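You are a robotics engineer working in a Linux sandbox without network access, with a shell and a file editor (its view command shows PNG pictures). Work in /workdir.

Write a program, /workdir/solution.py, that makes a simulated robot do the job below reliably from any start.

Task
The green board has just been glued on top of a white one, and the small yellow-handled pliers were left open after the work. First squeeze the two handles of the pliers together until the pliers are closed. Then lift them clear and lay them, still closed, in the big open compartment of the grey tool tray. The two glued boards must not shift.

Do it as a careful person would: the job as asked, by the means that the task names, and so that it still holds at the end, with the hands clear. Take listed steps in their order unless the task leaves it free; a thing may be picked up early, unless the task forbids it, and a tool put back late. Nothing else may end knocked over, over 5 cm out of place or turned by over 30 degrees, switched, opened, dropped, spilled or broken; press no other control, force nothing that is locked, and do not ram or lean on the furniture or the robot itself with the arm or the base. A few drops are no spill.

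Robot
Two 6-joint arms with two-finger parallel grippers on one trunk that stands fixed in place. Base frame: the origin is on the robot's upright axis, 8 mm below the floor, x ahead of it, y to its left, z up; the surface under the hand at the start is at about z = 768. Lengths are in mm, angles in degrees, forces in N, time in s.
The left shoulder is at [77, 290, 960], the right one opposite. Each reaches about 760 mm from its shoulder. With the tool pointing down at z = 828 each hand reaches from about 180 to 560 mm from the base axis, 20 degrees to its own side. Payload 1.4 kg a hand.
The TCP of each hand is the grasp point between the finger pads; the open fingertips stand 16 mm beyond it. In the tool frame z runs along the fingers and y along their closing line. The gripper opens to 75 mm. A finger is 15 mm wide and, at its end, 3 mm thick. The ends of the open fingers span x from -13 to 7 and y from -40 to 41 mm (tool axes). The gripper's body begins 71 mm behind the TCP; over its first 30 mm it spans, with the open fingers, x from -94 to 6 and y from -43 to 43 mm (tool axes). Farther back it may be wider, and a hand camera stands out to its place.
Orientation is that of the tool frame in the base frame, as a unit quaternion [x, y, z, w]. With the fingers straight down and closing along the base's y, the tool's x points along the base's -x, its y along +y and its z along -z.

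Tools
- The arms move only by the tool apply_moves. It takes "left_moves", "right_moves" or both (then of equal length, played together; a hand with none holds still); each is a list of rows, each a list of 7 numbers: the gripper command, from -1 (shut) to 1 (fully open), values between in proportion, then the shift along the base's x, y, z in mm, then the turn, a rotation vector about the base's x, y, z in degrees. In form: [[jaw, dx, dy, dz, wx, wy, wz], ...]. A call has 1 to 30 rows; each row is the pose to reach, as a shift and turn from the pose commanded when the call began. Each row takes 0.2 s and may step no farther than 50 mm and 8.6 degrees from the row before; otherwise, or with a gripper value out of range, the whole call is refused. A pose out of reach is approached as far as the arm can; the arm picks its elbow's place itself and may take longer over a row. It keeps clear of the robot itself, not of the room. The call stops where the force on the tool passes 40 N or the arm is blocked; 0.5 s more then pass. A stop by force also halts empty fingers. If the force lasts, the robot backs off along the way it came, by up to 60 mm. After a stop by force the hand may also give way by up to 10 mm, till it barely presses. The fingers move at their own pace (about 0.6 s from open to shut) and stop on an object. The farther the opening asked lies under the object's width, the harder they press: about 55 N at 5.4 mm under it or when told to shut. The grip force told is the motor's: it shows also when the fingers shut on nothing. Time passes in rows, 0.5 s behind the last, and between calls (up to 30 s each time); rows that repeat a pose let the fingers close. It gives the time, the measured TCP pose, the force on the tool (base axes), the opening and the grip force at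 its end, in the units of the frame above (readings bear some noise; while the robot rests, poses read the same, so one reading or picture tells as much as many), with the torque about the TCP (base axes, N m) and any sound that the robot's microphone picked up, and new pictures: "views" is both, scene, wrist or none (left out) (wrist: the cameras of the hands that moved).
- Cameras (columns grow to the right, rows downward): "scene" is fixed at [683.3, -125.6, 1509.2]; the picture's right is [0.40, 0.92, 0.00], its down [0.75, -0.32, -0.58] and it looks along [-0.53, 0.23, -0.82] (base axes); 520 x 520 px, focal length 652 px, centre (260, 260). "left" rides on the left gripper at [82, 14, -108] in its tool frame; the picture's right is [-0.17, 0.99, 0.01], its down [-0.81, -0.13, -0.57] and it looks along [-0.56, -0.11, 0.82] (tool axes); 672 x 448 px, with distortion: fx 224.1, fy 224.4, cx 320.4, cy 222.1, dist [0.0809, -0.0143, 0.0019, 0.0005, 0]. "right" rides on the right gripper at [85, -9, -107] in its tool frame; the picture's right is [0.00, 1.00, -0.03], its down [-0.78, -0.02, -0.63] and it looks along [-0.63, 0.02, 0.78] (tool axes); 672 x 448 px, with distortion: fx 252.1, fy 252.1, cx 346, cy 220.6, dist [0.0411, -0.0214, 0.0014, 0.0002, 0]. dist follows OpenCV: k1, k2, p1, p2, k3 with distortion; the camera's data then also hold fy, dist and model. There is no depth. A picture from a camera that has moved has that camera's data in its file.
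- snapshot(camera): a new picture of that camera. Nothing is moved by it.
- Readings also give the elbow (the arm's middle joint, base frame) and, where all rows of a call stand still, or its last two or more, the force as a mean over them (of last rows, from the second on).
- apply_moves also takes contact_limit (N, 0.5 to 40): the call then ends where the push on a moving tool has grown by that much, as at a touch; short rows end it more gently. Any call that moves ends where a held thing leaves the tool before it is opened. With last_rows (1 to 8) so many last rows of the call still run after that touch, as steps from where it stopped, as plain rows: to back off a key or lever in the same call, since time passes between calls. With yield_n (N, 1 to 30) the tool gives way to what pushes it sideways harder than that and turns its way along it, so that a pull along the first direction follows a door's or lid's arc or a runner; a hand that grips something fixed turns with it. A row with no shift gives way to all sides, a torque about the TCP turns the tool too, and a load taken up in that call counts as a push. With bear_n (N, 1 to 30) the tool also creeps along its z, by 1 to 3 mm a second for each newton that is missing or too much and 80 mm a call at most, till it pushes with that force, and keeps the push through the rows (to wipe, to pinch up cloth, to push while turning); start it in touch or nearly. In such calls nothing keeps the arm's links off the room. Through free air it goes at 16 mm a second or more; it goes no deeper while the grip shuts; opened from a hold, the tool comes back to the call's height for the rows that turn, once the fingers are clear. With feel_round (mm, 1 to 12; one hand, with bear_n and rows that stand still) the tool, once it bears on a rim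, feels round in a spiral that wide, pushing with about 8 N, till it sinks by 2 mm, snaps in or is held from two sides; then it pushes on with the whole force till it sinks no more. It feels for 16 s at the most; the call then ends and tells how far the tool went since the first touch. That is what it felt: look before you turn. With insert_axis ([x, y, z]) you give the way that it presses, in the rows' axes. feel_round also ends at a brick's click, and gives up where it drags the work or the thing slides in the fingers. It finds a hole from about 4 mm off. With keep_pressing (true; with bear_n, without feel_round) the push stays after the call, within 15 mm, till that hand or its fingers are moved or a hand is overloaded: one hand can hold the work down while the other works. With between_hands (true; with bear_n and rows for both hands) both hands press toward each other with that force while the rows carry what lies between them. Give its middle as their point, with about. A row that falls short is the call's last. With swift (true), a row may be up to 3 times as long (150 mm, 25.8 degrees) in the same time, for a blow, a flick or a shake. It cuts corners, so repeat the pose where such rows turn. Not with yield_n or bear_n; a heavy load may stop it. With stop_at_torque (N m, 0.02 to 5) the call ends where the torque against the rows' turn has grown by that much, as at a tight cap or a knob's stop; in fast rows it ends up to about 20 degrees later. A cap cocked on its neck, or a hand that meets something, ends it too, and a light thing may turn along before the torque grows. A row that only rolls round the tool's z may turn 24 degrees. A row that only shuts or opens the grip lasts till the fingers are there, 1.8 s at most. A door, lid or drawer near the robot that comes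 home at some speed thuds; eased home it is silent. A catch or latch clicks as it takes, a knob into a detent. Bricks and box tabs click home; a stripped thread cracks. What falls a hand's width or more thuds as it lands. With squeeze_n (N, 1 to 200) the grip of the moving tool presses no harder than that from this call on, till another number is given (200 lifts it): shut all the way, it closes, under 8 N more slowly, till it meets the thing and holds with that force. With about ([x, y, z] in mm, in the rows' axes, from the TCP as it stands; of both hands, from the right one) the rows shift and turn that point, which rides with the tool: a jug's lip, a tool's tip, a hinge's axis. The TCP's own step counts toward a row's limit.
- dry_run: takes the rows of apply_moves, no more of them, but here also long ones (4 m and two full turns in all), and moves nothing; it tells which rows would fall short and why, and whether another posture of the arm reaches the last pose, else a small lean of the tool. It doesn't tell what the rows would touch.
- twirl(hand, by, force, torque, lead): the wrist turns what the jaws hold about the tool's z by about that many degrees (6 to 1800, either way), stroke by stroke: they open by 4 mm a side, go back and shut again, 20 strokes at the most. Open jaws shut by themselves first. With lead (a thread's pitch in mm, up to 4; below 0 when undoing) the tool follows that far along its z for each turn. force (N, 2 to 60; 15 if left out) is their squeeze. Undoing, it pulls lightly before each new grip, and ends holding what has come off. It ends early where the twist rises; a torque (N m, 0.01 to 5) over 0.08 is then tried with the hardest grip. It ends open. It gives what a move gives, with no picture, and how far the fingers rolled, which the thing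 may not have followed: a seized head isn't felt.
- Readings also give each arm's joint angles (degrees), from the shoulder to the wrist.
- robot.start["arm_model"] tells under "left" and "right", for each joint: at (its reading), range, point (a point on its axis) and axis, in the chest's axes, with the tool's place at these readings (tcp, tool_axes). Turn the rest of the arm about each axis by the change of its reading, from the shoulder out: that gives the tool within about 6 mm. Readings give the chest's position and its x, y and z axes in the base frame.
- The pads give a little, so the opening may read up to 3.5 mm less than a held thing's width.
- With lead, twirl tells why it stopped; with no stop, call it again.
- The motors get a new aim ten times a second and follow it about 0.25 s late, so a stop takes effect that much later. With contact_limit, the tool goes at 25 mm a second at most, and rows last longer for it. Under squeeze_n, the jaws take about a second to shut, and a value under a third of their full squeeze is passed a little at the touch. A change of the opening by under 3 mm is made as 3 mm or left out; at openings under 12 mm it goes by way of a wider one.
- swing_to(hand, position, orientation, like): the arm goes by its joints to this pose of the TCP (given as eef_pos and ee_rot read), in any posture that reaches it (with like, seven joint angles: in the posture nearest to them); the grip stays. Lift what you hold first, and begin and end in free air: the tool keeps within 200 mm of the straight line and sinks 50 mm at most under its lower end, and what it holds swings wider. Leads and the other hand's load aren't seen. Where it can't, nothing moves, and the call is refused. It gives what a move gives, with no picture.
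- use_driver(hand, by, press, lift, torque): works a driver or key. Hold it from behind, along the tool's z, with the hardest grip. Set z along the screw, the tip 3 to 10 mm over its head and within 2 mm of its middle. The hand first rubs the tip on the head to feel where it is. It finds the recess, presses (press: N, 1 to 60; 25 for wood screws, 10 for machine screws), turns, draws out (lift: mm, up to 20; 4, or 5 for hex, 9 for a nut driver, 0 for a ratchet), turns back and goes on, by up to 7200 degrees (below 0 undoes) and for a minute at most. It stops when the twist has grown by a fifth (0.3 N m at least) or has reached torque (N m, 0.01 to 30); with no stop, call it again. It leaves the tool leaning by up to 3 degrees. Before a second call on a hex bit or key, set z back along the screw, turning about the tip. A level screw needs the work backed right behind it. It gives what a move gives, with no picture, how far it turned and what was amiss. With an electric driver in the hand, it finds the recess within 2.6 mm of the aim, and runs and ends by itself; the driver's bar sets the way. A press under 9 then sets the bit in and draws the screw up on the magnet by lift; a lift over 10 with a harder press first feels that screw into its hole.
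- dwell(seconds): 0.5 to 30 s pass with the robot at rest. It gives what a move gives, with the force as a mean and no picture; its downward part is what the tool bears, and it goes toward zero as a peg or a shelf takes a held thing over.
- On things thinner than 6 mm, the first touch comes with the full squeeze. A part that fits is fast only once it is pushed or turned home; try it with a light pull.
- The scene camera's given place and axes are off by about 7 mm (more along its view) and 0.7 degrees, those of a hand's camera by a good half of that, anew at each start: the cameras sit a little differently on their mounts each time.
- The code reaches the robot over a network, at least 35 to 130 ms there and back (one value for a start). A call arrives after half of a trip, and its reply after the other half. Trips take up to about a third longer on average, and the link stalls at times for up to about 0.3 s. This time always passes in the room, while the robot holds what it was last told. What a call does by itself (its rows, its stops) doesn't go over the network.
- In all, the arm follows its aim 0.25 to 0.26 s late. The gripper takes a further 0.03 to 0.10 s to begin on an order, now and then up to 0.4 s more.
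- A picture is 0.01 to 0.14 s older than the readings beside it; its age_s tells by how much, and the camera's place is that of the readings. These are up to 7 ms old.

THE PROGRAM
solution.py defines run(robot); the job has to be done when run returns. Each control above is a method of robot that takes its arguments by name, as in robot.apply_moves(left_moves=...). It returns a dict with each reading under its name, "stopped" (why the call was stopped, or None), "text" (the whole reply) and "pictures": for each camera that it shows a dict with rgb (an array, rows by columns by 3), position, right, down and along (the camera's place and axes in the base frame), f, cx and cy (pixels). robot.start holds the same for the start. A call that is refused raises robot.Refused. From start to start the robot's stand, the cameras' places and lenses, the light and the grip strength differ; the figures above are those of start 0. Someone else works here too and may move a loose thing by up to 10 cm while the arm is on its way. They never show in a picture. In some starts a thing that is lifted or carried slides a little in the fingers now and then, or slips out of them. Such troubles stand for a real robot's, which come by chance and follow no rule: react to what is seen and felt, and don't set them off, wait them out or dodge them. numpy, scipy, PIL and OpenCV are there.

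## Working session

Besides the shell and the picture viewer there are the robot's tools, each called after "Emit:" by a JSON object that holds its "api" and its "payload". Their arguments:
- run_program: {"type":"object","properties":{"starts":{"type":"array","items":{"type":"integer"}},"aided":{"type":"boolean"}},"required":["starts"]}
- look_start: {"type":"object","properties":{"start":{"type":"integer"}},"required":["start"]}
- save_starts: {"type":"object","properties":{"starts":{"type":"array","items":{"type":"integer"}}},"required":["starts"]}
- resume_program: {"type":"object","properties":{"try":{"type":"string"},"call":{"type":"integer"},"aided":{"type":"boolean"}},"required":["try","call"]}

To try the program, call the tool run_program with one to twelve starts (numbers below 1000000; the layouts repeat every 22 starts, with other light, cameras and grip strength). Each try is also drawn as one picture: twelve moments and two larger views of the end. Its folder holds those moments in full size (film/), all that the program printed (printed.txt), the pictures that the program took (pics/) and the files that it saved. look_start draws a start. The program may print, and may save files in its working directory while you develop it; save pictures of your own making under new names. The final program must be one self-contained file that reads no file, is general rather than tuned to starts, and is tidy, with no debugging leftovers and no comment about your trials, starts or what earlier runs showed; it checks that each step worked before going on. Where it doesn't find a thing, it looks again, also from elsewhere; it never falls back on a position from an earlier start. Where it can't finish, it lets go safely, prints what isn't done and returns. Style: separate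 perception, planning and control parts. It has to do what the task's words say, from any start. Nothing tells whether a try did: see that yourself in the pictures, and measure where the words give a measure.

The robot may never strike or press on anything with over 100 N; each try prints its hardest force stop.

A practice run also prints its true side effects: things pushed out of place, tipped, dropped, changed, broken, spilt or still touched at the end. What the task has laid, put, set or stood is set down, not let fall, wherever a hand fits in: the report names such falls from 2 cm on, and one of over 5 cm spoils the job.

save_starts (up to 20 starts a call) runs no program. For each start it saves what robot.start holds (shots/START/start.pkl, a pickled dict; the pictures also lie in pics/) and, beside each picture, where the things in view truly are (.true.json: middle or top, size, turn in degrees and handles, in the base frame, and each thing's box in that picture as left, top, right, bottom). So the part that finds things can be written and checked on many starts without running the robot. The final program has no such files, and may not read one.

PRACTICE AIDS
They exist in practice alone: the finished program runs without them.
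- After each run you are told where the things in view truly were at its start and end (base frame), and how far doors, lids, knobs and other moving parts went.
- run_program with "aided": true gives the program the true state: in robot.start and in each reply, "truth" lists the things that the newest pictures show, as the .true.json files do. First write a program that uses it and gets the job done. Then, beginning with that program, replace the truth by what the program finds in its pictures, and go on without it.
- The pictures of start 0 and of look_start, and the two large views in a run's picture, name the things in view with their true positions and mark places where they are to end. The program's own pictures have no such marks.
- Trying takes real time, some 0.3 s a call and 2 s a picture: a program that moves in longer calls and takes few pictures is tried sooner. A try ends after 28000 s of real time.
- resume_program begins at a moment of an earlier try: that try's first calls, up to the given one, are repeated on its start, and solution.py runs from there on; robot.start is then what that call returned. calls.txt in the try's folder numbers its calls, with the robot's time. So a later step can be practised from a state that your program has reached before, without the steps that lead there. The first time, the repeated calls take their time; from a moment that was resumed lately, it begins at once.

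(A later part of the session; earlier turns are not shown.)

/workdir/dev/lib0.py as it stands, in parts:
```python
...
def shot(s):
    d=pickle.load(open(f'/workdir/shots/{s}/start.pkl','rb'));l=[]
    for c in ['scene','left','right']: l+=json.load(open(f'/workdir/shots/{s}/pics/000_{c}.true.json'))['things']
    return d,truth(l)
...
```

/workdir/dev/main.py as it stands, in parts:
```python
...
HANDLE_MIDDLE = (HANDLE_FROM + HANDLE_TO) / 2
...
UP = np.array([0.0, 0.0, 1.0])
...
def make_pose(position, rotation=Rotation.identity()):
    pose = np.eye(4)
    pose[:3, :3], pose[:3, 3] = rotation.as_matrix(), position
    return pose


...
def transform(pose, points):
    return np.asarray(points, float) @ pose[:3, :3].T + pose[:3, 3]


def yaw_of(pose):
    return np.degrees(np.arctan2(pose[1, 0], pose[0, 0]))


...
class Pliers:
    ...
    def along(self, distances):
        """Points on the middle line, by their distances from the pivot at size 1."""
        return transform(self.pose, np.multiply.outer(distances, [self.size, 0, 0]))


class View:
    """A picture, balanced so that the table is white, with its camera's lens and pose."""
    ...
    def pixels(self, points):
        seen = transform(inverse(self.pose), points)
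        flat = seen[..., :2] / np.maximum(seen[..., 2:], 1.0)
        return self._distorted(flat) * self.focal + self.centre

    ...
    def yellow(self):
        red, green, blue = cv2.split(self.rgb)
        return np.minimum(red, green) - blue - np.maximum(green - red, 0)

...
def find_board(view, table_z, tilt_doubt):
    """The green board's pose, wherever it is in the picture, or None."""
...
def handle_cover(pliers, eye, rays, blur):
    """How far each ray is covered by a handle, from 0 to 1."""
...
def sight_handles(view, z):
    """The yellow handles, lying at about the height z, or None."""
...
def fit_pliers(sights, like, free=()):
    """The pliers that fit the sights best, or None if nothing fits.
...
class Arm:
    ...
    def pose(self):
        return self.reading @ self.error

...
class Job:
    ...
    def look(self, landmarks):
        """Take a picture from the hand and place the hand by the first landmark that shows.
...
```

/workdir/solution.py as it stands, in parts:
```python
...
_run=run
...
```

```bash
cd /workdir/runs/009_start0; cat out.txt | cut -c1-170 | head -75
```

```text
[0 0s] find_fingers [-2.5  2.6 -1.7 -0.1 -0.1  0.1] 1.00
[2 3s] survey [415.4 -88.4 794.7] tray [374.4 109.2 789.6] 3.4 0.984
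[4 5s] fit_pliers 1 [405.1 -99.5 799.7] yaw 63.3 slope 0.0 size 0.923 spread 13.0
[6 9s] look ['board', 'tray'] err [ 7.6  2.9  2.3 -0.9  0.6 -2. ] tips above table 100.2 tilt 0.7 lag 3.0 tcp [453.8 -94.3 887. ]
[8 13s] look ['board', 'tray'] err [ 6.8  2.4  1.8 -1.1  0.2 -2. ] tips above table 89.7 tilt 0.7 lag -4.4 tcp [381.9 -66.9 876.7]
[8 13s] fit_pliers 2 [405.7 -98.5 802.4] yaw 63.7 slope -4.6 size 0.923 spread 13.5
[8 13s] find_pliers ok
[8 13s] plan_grip (36, 0, 50.0, array([ 0., -0.,  0.]))
[11 17s] look ['board'] err [ 6.   3.7  2.4 -1.2  0.3 -1.8] tips above table 76.3 tilt 0.8 lag 7.0 tcp [420.5 -66.5 863.3]
[11 17s] fit_pliers 1 [405.3 -98.3 799.3] yaw 63.3 slope 0.0 size 0.923 spread 13.5
[13 20s] look ['board'] err [ 6.1  3.7  2.5 -1.1  0.4 -1.7] tips above table 51.8 tilt 0.4 lag 7.2 tcp [421.6 -68.  838.6]
[13 20s] fit_pliers 1 [405.5 -98.2 799.3] yaw 63.4 slope 0.0 size 0.923 spread 13.5
[15 22s] look ['board'] err [ 6.4  3.2  2.6 -1.1  0.3 -1.7] tips above table 34.6 tilt 0.3 lag 5.7 tcp [419.9 -69.1 821.5]
[15 22s] fit_pliers 1 [405.6 -98.1 799.3] yaw 63.7 slope 0.0 size 0.923 spread 13.5
[22 28s] lower 9.6 True lag 5.8 f [0.7, -0.1, 1.8]
[23 29s] look ['board'] err [ 6.5  2.8  2.4 -1.2  0.3 -1.8] tips above table 25.0 tilt 0.3 lag 5.8 tcp [420.1 -68.9 811.8]
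[23 29s] fit_pliers 1 [405.7 -97.9 799.3] yaw 63.6 slope 0.0 size 0.923 spread 13.6
[24 30s] straddle ok
[26 32s] check_held opening 13.2 force 54.8 held [30.9 -0.9 13. ] yaw 179.7 slope -0.4 size 0.923 spread 4.0
[26 32s] squeeze ok
[28 35s] look ['board', 'tray'] err [ 7.   3.1  1.8 -1.1  0.2 -1.9] tips above table 38.4 tilt 1.7 lag -10.1 tcp [417.  -71.1 825.5]
[28 35s] check_held opening 13.2 force 55.1 held [30.9 -0.9 13. ] yaw 179.7 slope -0.4 size 0.923 spread 4.0
[28 35s] plan_laying [341.5 124.2 790.9] heading -57 tilt 0.5
[30 44s] look ['tray'] err [-1.2 -5.7 -2.1 -1.8  0.3 -1.9] tips above table 45.6 tilt 1.9 lag 2.5 tcp [340.5 125.6 832.6]
[30 44s] check_held opening 13.2 force 54.9 held [30.9 -0.9 13. ] yaw 179.7 slope -0.4 size 0.923 spread 4.0
[30 44s] plan_laying [327.2 118.9 790.9] heading -57 tilt 0.5
[30 44s] carry ok
[33 50s] check_held opening 13.2 force 55.1 held [30.9 -0.9 13. ] yaw 179.7 slope -0.4 size 0.923 spread 4.0
[47 62s] lower 13.7 True lag 4.8 f [-3.3, -3.7, 1.1]
[49 64s] let_go ok
[49 64s] lay ok
[52 69s] fit_pliers 1 [312.9 148.1 778.5] yaw -56.4 slope 0.0 size 0.896 spread 5.2
[54 71s] look ['tray', 'board'] err [-1.9 -4.2 -2.1 -1.8 -0.  -2. ] tips above table 88.5 tilt 1.6 lag -5.6 tcp [300.5  92.9 876.3]
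[56 75s] look ['tray', 'board'] err [-1.9 -5.1 -3.2 -1.8  0.3 -2. ] tips above table 93.5 tilt 9.1 lag 5.1 tcp [334.  155.5 886.5]
[56 75s] fit_pliers 2 [308.8 148.9 786.7] yaw -53.3 slope -8.8 size 0.923 spread 4.9
[56 75s] find_pliers ok
[56 75s] plan_grip (36, 0, 36.3, array([-0.,  0., -0.]))
[59 80s] look ['tray'] err [-4.1 -3.9 -2.8 -2.   0.5 -1.6] tips above table 65.4 tilt 7.6 lag -2.4 tcp [329.6 120.4 852.9]
[59 80s] fit_pliers 1 [309.9 150.1 786.7] yaw -55.3 slope -8.8 size 0.923 spread 5.2
[61 84s] look ['tray'] err [-3.4 -4.6 -2.2 -1.9  0.6 -1.7] tips above table 44.8 tilt 9.2 lag 1.7 tcp [331.1 121.1 832.6]
[61 84s] fit_pliers 1 [310.3 149.9 786.7] yaw -55.5 slope -8.8 size 0.923 spread 5.1
[63 88s] look ['tray'] err [-2.6 -5.3 -1.6 -1.8  0.4 -1.8] tips above table 27.1 tilt 9.3 lag 8.5 tcp [332.3 122.3 815. ]
[63 88s] fit_pliers 1 [310.3 149.9 786.7] yaw -55.6 slope -8.8 size 0.923 spread 5.1
[65 91s] look ['tray'] err [-2.  -5.8 -1.6 -1.8  0.6 -1.8] tips above table 14.6 tilt 9.0 lag 5.9 tcp [330.1 119.8 802.4]
[65 91s] fit_pliers 1 [310.5 149.9 786.7] yaw -55.6 slope -8.8 size 0.923 spread 5.0
[75 101s] lower 8.4 True lag 7.7 f [0.0, 0.8, 2.2]
[76 102s] look ['tray'] err [-1.9 -5.7 -1.6 -1.8  0.5 -1.8] tips above table 6.3 tilt 9.0 lag 7.8 tcp [330.9 120.7 794. ]
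[76 102s] fit_pliers 1 [310.4 149.9 786.7] yaw -55.6 slope -8.8 size 0.923 spread 5.0
[77 104s] straddle ok
[79 106s] check_held opening 13.2 force 54.9 held [34.2  1.  12.7] yaw 179.6 slope -0.1 size 0.923 spread 4.0
[79 106s] squeeze ok
[81 109s] look ['tray'] err [-2.2 -5.7 -2.9 -1.9  0.5 -1.8] tips above table 36.6 tilt 8.7 lag -12.3 tcp [327.5 116.8 824.4]
[81 109s] check_held opening 13.2 force 54.7 held [34.2  1.  12.7] yaw 179.6 slope -0.1 size 0.923 spread 4.0
[81 109s] plan_laying [327.3 118.2 790.8] heading -57 tilt 0.5
[81 109s] carry ok
[84 116s] check_held opening 13.2 force 55.1 held [34.2  1.  12.7] yaw 179.6 slope -0.1 size 0.923 spread 4.0
[92 123s] lower 20.7 False lag 9.1 f [-1.2, 0.0, 1.9]
[94 125s] let_go ok
[94 125s] lay ok
[97 130s] fit_pliers 1 [313.2 149.1 778.5] yaw -57.7 slope 0.0 size 0.892 spread 5.3
[99 132s] look ['tray', 'board'] err [-1.9 -4.5 -2.3 -1.9 -0.  -1.9] tips above table 88.1 tilt 1.6 lag -6.0 tcp [302.   93.5 875.9]
[101 136s] look ['tray', 'board'] err [-1.9 -5.1 -3.1 -1.8  0.3 -1.9] tips above table 93.8 tilt 9.3 lag 5.1 tcp [331.7 155.8 886.9]
[101 136s] fit_pliers 2 [310.  149.7 786.9] yaw -53.9 slope -9.3 size 0.923 spread 4.9
[101 136s] find_pliers ok
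[101 136s] plan_grip (36, 0, 36.3, array([0., 0., 0.]))
[104 141s] look ['tray'] err [-3.9 -4.2 -2.6 -1.9  0.5 -1.6] tips above table 67.0 tilt 8.5 lag -0.8 tcp [330.4 120.9 854.6]
[104 141s] fit_pliers 1 [311.5 150.9 786.9] yaw -56.4 slope -9.3 size 0.923 spread 5.2
[106 145s] look ['tray'] err [-3.6 -4.6 -2.  -1.8  0.6 -1.6] tips above table 45.5 tilt 9.1 lag 2.4 tcp [332.6 122.2 833.4]
[106 145s] fit_pliers 1 [311.8 150.9 786.9] yaw -56.7 slope -9.3 size 0.923 spread 5.1
[108 149s] look ['tray'] err [-3.6 -4.9 -1.7 -1.8  0.4 -1.6] tips above table 25.0 tilt 9.6 lag 6.4 tcp [331.3 122.  812.7]
[108 149s] fit_pliers 1 [311.6 150.8 786.9] yaw -56.5 slope -9.3 size 0.923 spread 5.1
[110 152s] look ['tray'] err [-3.1 -4.9 -1.5 -1.8  0.6 -1.7] tips above table 17.1 tilt 9.6 lag 6.0 tcp [330.9 121.4 804.7]
[110 152s] fit_pliers 1 [311.8 150.9 786.9] yaw -56.7 slope -9.3 size 0.923 spread 5.1
[116 159s] lower 10.7 True lag 6.2 f [-0.8, -0.4, 1.4]
[117 160s] look ['tray'] err [-3.1 -5.2 -1.4 -1.8  0.5 -1.6] tips above table 6.7 tilt 9.5 lag 6.2 tcp [331.1 121.8 794.4]
```

View /workdir/runs/009_start0/film.png

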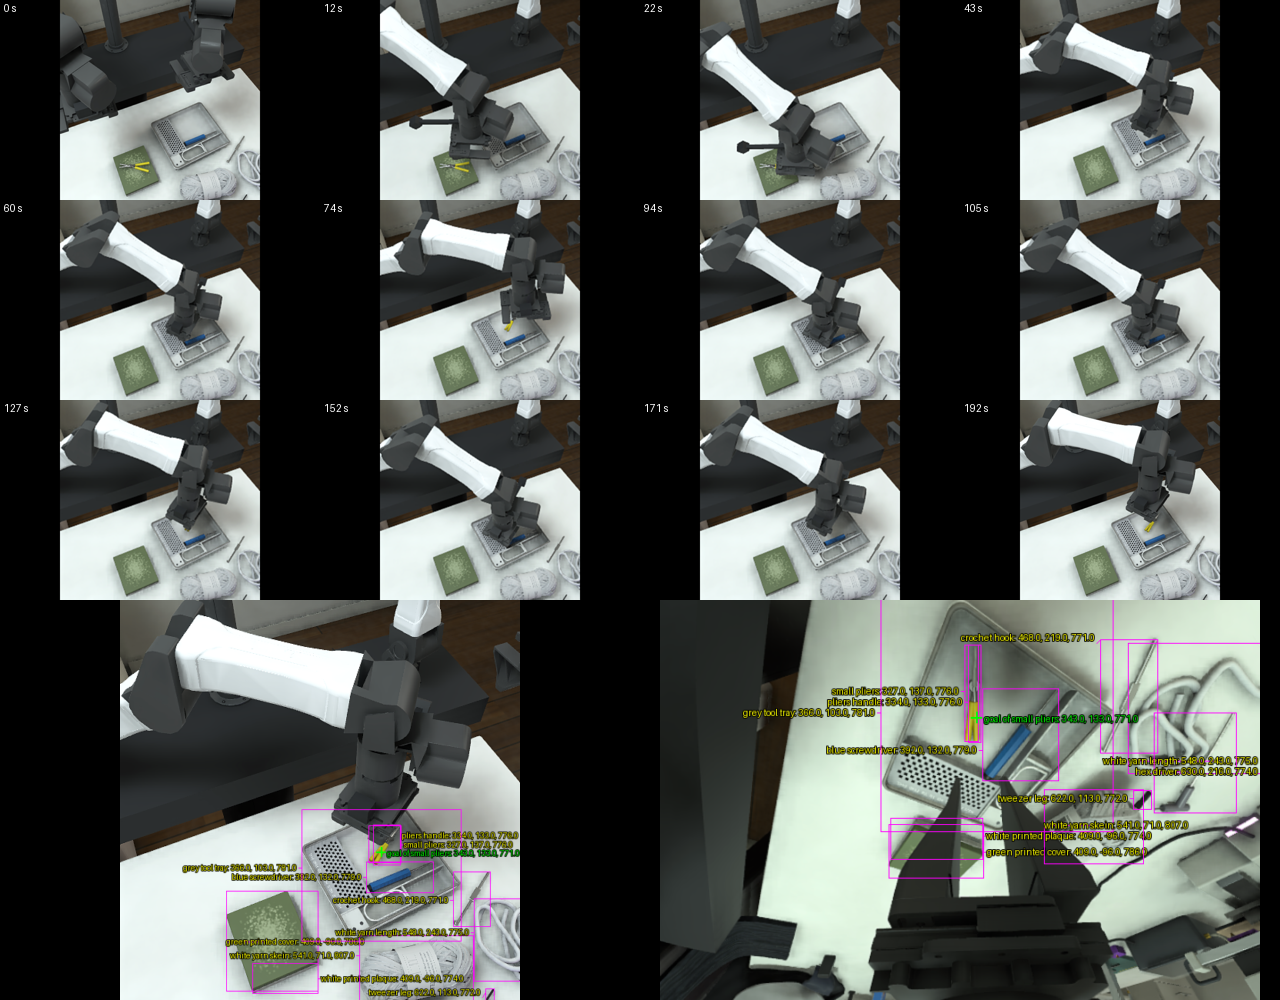

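```bash
cd /workdir/dev && cat > replay.py <<'E'
"""replay a logged run through the current code, recording the fits (as long as the calls agree)"""
import sys,pickle,importlib.util,numpy as np
def load(run):
    spec=importlib.util.spec_from_file_location('sol',f'/workdir/runs/{run}/solution.py'); m=importlib.util.module_from_spec(spec); sys.modules['sol']=m; sys.dont_write_bytecode=True; spec.loader.exec_module(m); return m
class End(BaseException): pass
def replay(run,upto=None):
    """returns list of (call index, view pose, tool pose, bench copy) after each look, using the run's own code"""
    import copy
    m=load(run); L=pickle.load(open(f'/workdir/runs/{run}/log.pkl','rb')); rec={}
    class R:
        start=L[0][2]; i=0
        class Refused(Exception): pass
        def _n(s,**k):
            s.i+=1
            if s.i>=len(L) or (upto and s.i>upto): raise End()
            return L[s.i][2]
        apply_moves=snapshot=dwell=_n
    r=R(); look=m.Job.look
    def lk(j,*a,**k):
        o=look(j,*a,**k); rec[r.i]=dict(cam=o[0].pose.copy(),tool=j.arm.pose.copy(),table=j.bench.table_z,board=j.bench.board.copy(),tray=(j.bench.tray.pose.copy(),j.bench.tray.size)); return o
    m.Job.look=lk
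    try: m._run(r)
    except End: pass
    return L,rec
if __name__=='__main__':
    for run in sys.argv[1:]:
        L,rec=replay(run); pickle.dump(rec,open(f'/workdir/runs/{run}/rec.pkl','wb')); print(run,list(rec))
E
time python3 replay.py 009_start0
cat > t6.py <<'E'
from main import *
import pickle
np.set_printoptions(precision=1,suppress=True,linewidth=200)
run='/workdir/runs/009_start0/'
L=pickle.load(open(run+'log.pkl','rb')); rec=pickle.load(open(run+'rec.pkl','rb'))
rows=[]
for pair,z in (((6,8),799.3),((54,56),778.5)):
    vs=[]
    for i in pair:
        v=View(L[i][2]['pictures']['right']); v.pose=rec[i]['cam']; vs.append(v)
    S=[sight_handles(v,z) for v in vs]
    like=Pliers(make_pose(UP*z),.923,0)
    for free in (['height','slope'],['height'],['height','size'],['height','size','slope']):
        p=fit_pliers(S,like,free); print(free,p.pose[:3,3],p.along(HANDLE_MIDDLE),round(yaw_of(p.pose),1),round(p.slope,1),round(p.size,3),round(p.spread,1),sum(np.sum((handle_cover(p,s.eye,s.rays,s.blur)-s.cover)**2) for s in S))
    for s in S:
        p1=fit_pliers([s],like,['size']); print('  single',p1.along(HANDLE_MIDDLE),round(yaw_of(p1.pose),1),round(p1.size,3),round(p1.spread,1))
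    p=fit_pliers(S,like,['height'])
    row=[]
    for v,s,i in zip(vs,S,pair):
        uv=np.rint(v.pixels(s.eye+100*s.rays)).astype(int); c=np.rint(v.pixels(p.along(20))).astype(int)
        im=np.zeros(v.rgb.shape); im[uv[:,1],uv[:,0],1]=s.cover; im[uv[:,1],uv[:,0],2]=handle_cover(p,s.eye,s.rays,s.blur)
        sl=np.s_[max(c[1]-55,0):max(c[1]-55,0)+110,c[0]-30:c[0]+30]
        row+=[cv2.resize(L[i][2]['pictures']['right']['rgb'][:,:,::-1][sl],None,fx=5,fy=5,interpolation=cv2.INTER_CUBIC),cv2.resize((im[sl]*255).astype(np.uint8),None,fx=5,fy=5,interpolation=cv2.INTER_NEAREST)]
    rows.append(np.hstack(row))
cv2.imwrite('/tmp/a.png',np.vstack(rows))
E
python3 t6.py
```

```text
Not done: the pliers don't lie closed in the tray, because too many attempts went wrong.
009_start0 [6, 8, 11, 13, 15, 23, 28, 30, 54, 56, 59, 61, 63, 65, 76, 81, 99, 101, 104, 106, 108, 110, 117, 122]
['height', 'slope'] [405.7 -98.5 802.4] [421.4 -66.7 799.5] 63.7 -4.6 0.923 13.5 34.321561641103116
['height'] [405.5 -98.4 799.4] [421.4 -66.6 799.4] 63.5 0.0 0.923 13.5 50.73917344878325
['height', 'size'] [405.8 -97.9 799.7] [421.3 -66.9 799.7] 63.4 0.0 0.899 13.8 41.46918164879366
['height', 'size', 'slope'] [405.7 -98.5 802.4] [421.4 -66.7 799.5] 63.7 -4.6 0.923 13.5 34.32060410666813
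  single [421.2 -66.7 799.3] 63.3 0.905 13.7
  single [421.5 -66.6 799.3] 63.7 0.897 13.9
['height', 'slope'] [308.8 149.  786.7] [329.8 120.8 781.2] -53.3 -8.8 0.923 4.9 18.037359323620457
['height'] [310.6 150.5 779.7] [330.3 121.  779.7] -56.3 0.0 0.923 4.9 36.775983355816244
['height', 'size'] [310.7 149.4 781.4] [329.6 121.1 781.4] -56.3 0.0 0.884 5.1 19.016351616812145
['height', 'size', 'slope'] [309.5 149.1 784.8] [329.6 120.9 781.4] -54.4 -5.6 0.904 5.0 16.782163059773282
  single [331.1 121.1 778.5] -56.2 0.897 5.1
  single [330.8 120.5 778.5] -56.3 0.897 5.2
real	0m37.525s
user	0m37.552s
sys	0m0.832s
```

View /tmp/a.png

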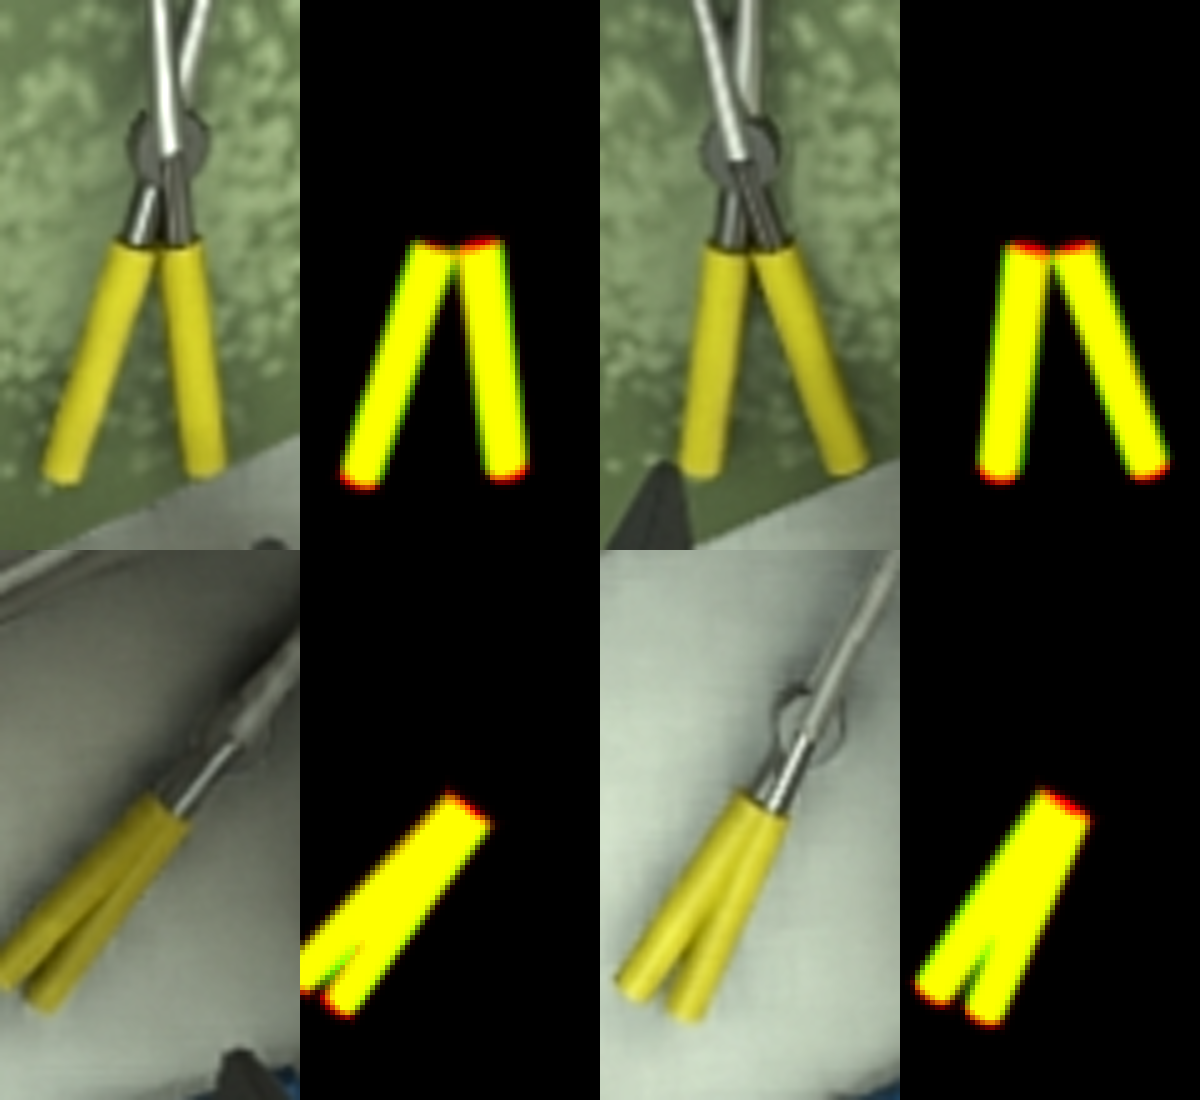

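```bash
cd /workdir/dev && cat > sh.py <<'E'
import sys,pickle,cv2,numpy as np
# usage: sh.py run zoom cols i,j,k [x0 y0 x1 y1]
run,zoom,cols,idx=sys.argv[1],float(sys.argv[2]),int(sys.argv[3]),[int(i) for i in sys.argv[4].split(',')]
import glob
L=pickle.load(open(glob.glob(f'/workdir/runs/{run}*')[0]+'/log.pkl','rb'))
box=[int(a) for a in sys.argv[5:9]] or [0,0,672,448]
ims=[]
for i in idx:
    im=list(L[i][2]['pictures'].values())[-1]['rgb'][:,:,::-1]
    if im.shape[0]==520:
        im=cv2.resize(im,(448,448),interpolation=cv2.INTER_AREA); im=np.hstack([im,np.zeros((448,224,3),np.uint8)])
    im=cv2.resize(im[box[1]:box[3],box[0]:box[2]],None,fx=zoom,fy=zoom,interpolation=cv2.INTER_CUBIC if zoom>=1 else cv2.INTER_AREA)
    cv2.putText(im,str(i),(4,18),0,.6,(0,0,255),2); ims.append(im)
while len(ims)%cols: ims.append(ims[0]*0)
cv2.imwrite('/tmp/a.png',np.vstack([np.hstack(ims[k:k+cols]) for k in range(0,len(ims),cols)]))
E
python3 sh.py 009 2.2 3 23,26,28,30,33,76 250 60 450 290
```

```text
(no output)
```

View /tmp/a.png

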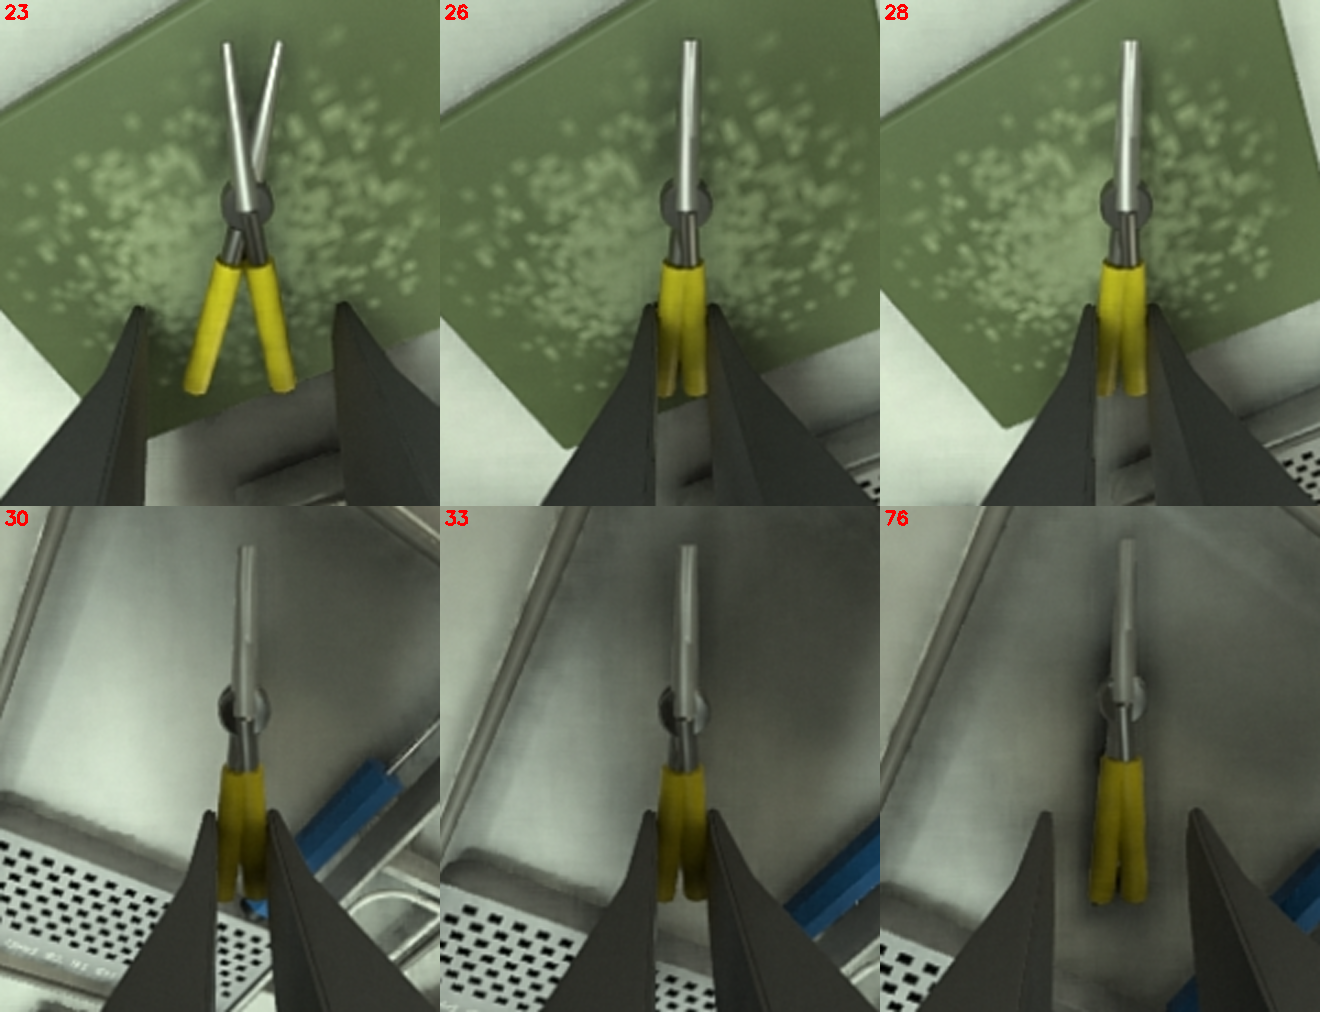

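```bash
cd /workdir/dev && cat > t7.py <<'E'
from main import *
import pickle,lib0
np.set_printoptions(precision=2,suppress=True,linewidth=200)
def ny(v):
    r,g,b=cv2.split(v.rgb); return (np.minimum(r,g)-b-2*np.maximum(g-r,0))/(np.maximum(r,g)+.08)
ims=[];out=[]
for s in range(40):
    d,T=lib0.shot(s); row=[]
    for c in ('scene','right'):
        v=View(d['pictures'][c]); y=ny(v); B=find_board(v,765,3)
        if B is None: row+=[0,0,0];continue
        m=np.zeros(y.shape,np.uint8); cv2.fillConvexPoly(m,np.rint(v.pixels(transform(B,[[58,48,0],[-58,48,0],[-58,-48,0],[58,-48,0]]))).astype(np.int32),1)
        a=v.yellow(); h=(a>.6*a[m>0].max())&(m>0); hd=cv2.dilate(h.astype(np.uint8),np.ones((7,7)))>0
        row+=[np.median(y[h]),np.percentile(y[(m>0)&~hd],98),np.percentile(cv2.blur(y,(3,3))[(m==0)&~hd],99.9)]
        if c=='scene' and s<12: ims.append(cv2.resize((np.clip(y,0,1)*255).astype(np.uint8),(300,300),interpolation=cv2.INTER_AREA))
    out.append(row)
out=np.array(out); print(np.hstack([out[:20],out[20:]]))
L=pickle.load(open('/workdir/runs/009_start0/log.pkl','rb'))
for i in (26,30,33,76): ims.append(cv2.resize((np.clip(ny(View(L[i][2]['pictures']['right'])),0,1)*255).astype(np.uint8)[150:250,310:410],(300,300),interpolation=cv2.INTER_NEAREST))
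cv2.imwrite('/tmp/a.png',np.vstack([np.hstack(ims[k:k+4]) for k in range(0,16,4)]))
E
python3 t7.py
```

```text
[[ 0.6   0.03  0.23  0.57  0.04  0.19  0.54  0.19  0.19  0.54  0.22  0.2 ]
 [ 0.59  0.2   0.23  0.51  0.2   0.24  0.6   0.22  0.13  0.49  0.23  0.21]
 [ 0.56  0.12  0.14  0.55  0.17  0.18  0.46  0.1   0.13  0.44  0.14  0.19]
 [ 0.46  0.05  0.22  0.43  0.08  0.22  0.53  0.04  0.16  0.52  0.04  0.2 ]
 [ 0.35  0.19  0.12  0.35  0.15  0.15  0.57  0.14  0.25  0.38  0.11  0.2 ]
 [ 0.56  0.33  0.15  0.52  0.24  0.15  0.57  0.24  0.16  0.51  0.25  0.23]
 [ 0.46  0.12  0.19  0.46  0.1   0.2   0.58  0.12  0.14  0.61  0.1   0.15]
 [ 0.46  0.17  0.12  0.36  0.15  0.12  0.51  0.23  0.2   0.47  0.28  0.2 ]
 [ 0.55  0.05  0.15  0.52  0.05  0.19  0.63  0.11  0.15  0.65  0.17  0.11]
 [ 0.46  0.11  0.08  0.43  0.12  0.24  0.54  0.1   0.1   0.52  0.12  0.24]
 [ 0.45  0.16  0.26  0.45  0.17  0.4   0.52  0.22  0.16  0.58  0.24  0.18]
 [ 0.43  0.14  0.19  0.42  0.16  0.2   0.54  0.23  0.1   0.6   0.16  0.23]
 [ 0.44  0.2   0.13  0.42  0.26  0.21  0.46  0.18  0.12  0.44  0.21  0.22]
 [ 0.56  0.26  0.23  0.49  0.23  0.18  0.56  0.1   0.17  0.53  0.14  0.21]
 [ 0.41  0.22  0.15  0.41  0.2   0.18  0.39  0.06  0.07  0.45 -0.14  0.11]
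 [ 0.51  0.1   0.27  0.45  0.13  0.22  0.52  0.24  0.18  0.5   0.25  0.24]
 [ 0.59  0.13  0.13  0.61  0.3   0.28  0.67  0.14  0.11  0.56  0.15  0.19]
 [ 0.54  0.24  0.16  0.58  0.26  0.27  0.53  0.27  0.16  0.51  0.22  0.19]
 [ 0.47  0.21  0.23  0.39  0.21  0.26  0.49  0.09  0.06  0.51  0.13  0.17]
 [ 0.42  0.15  0.12  0.45  0.16  0.21  0.59  0.17  0.11  0.56  0.15  0.19]]
```

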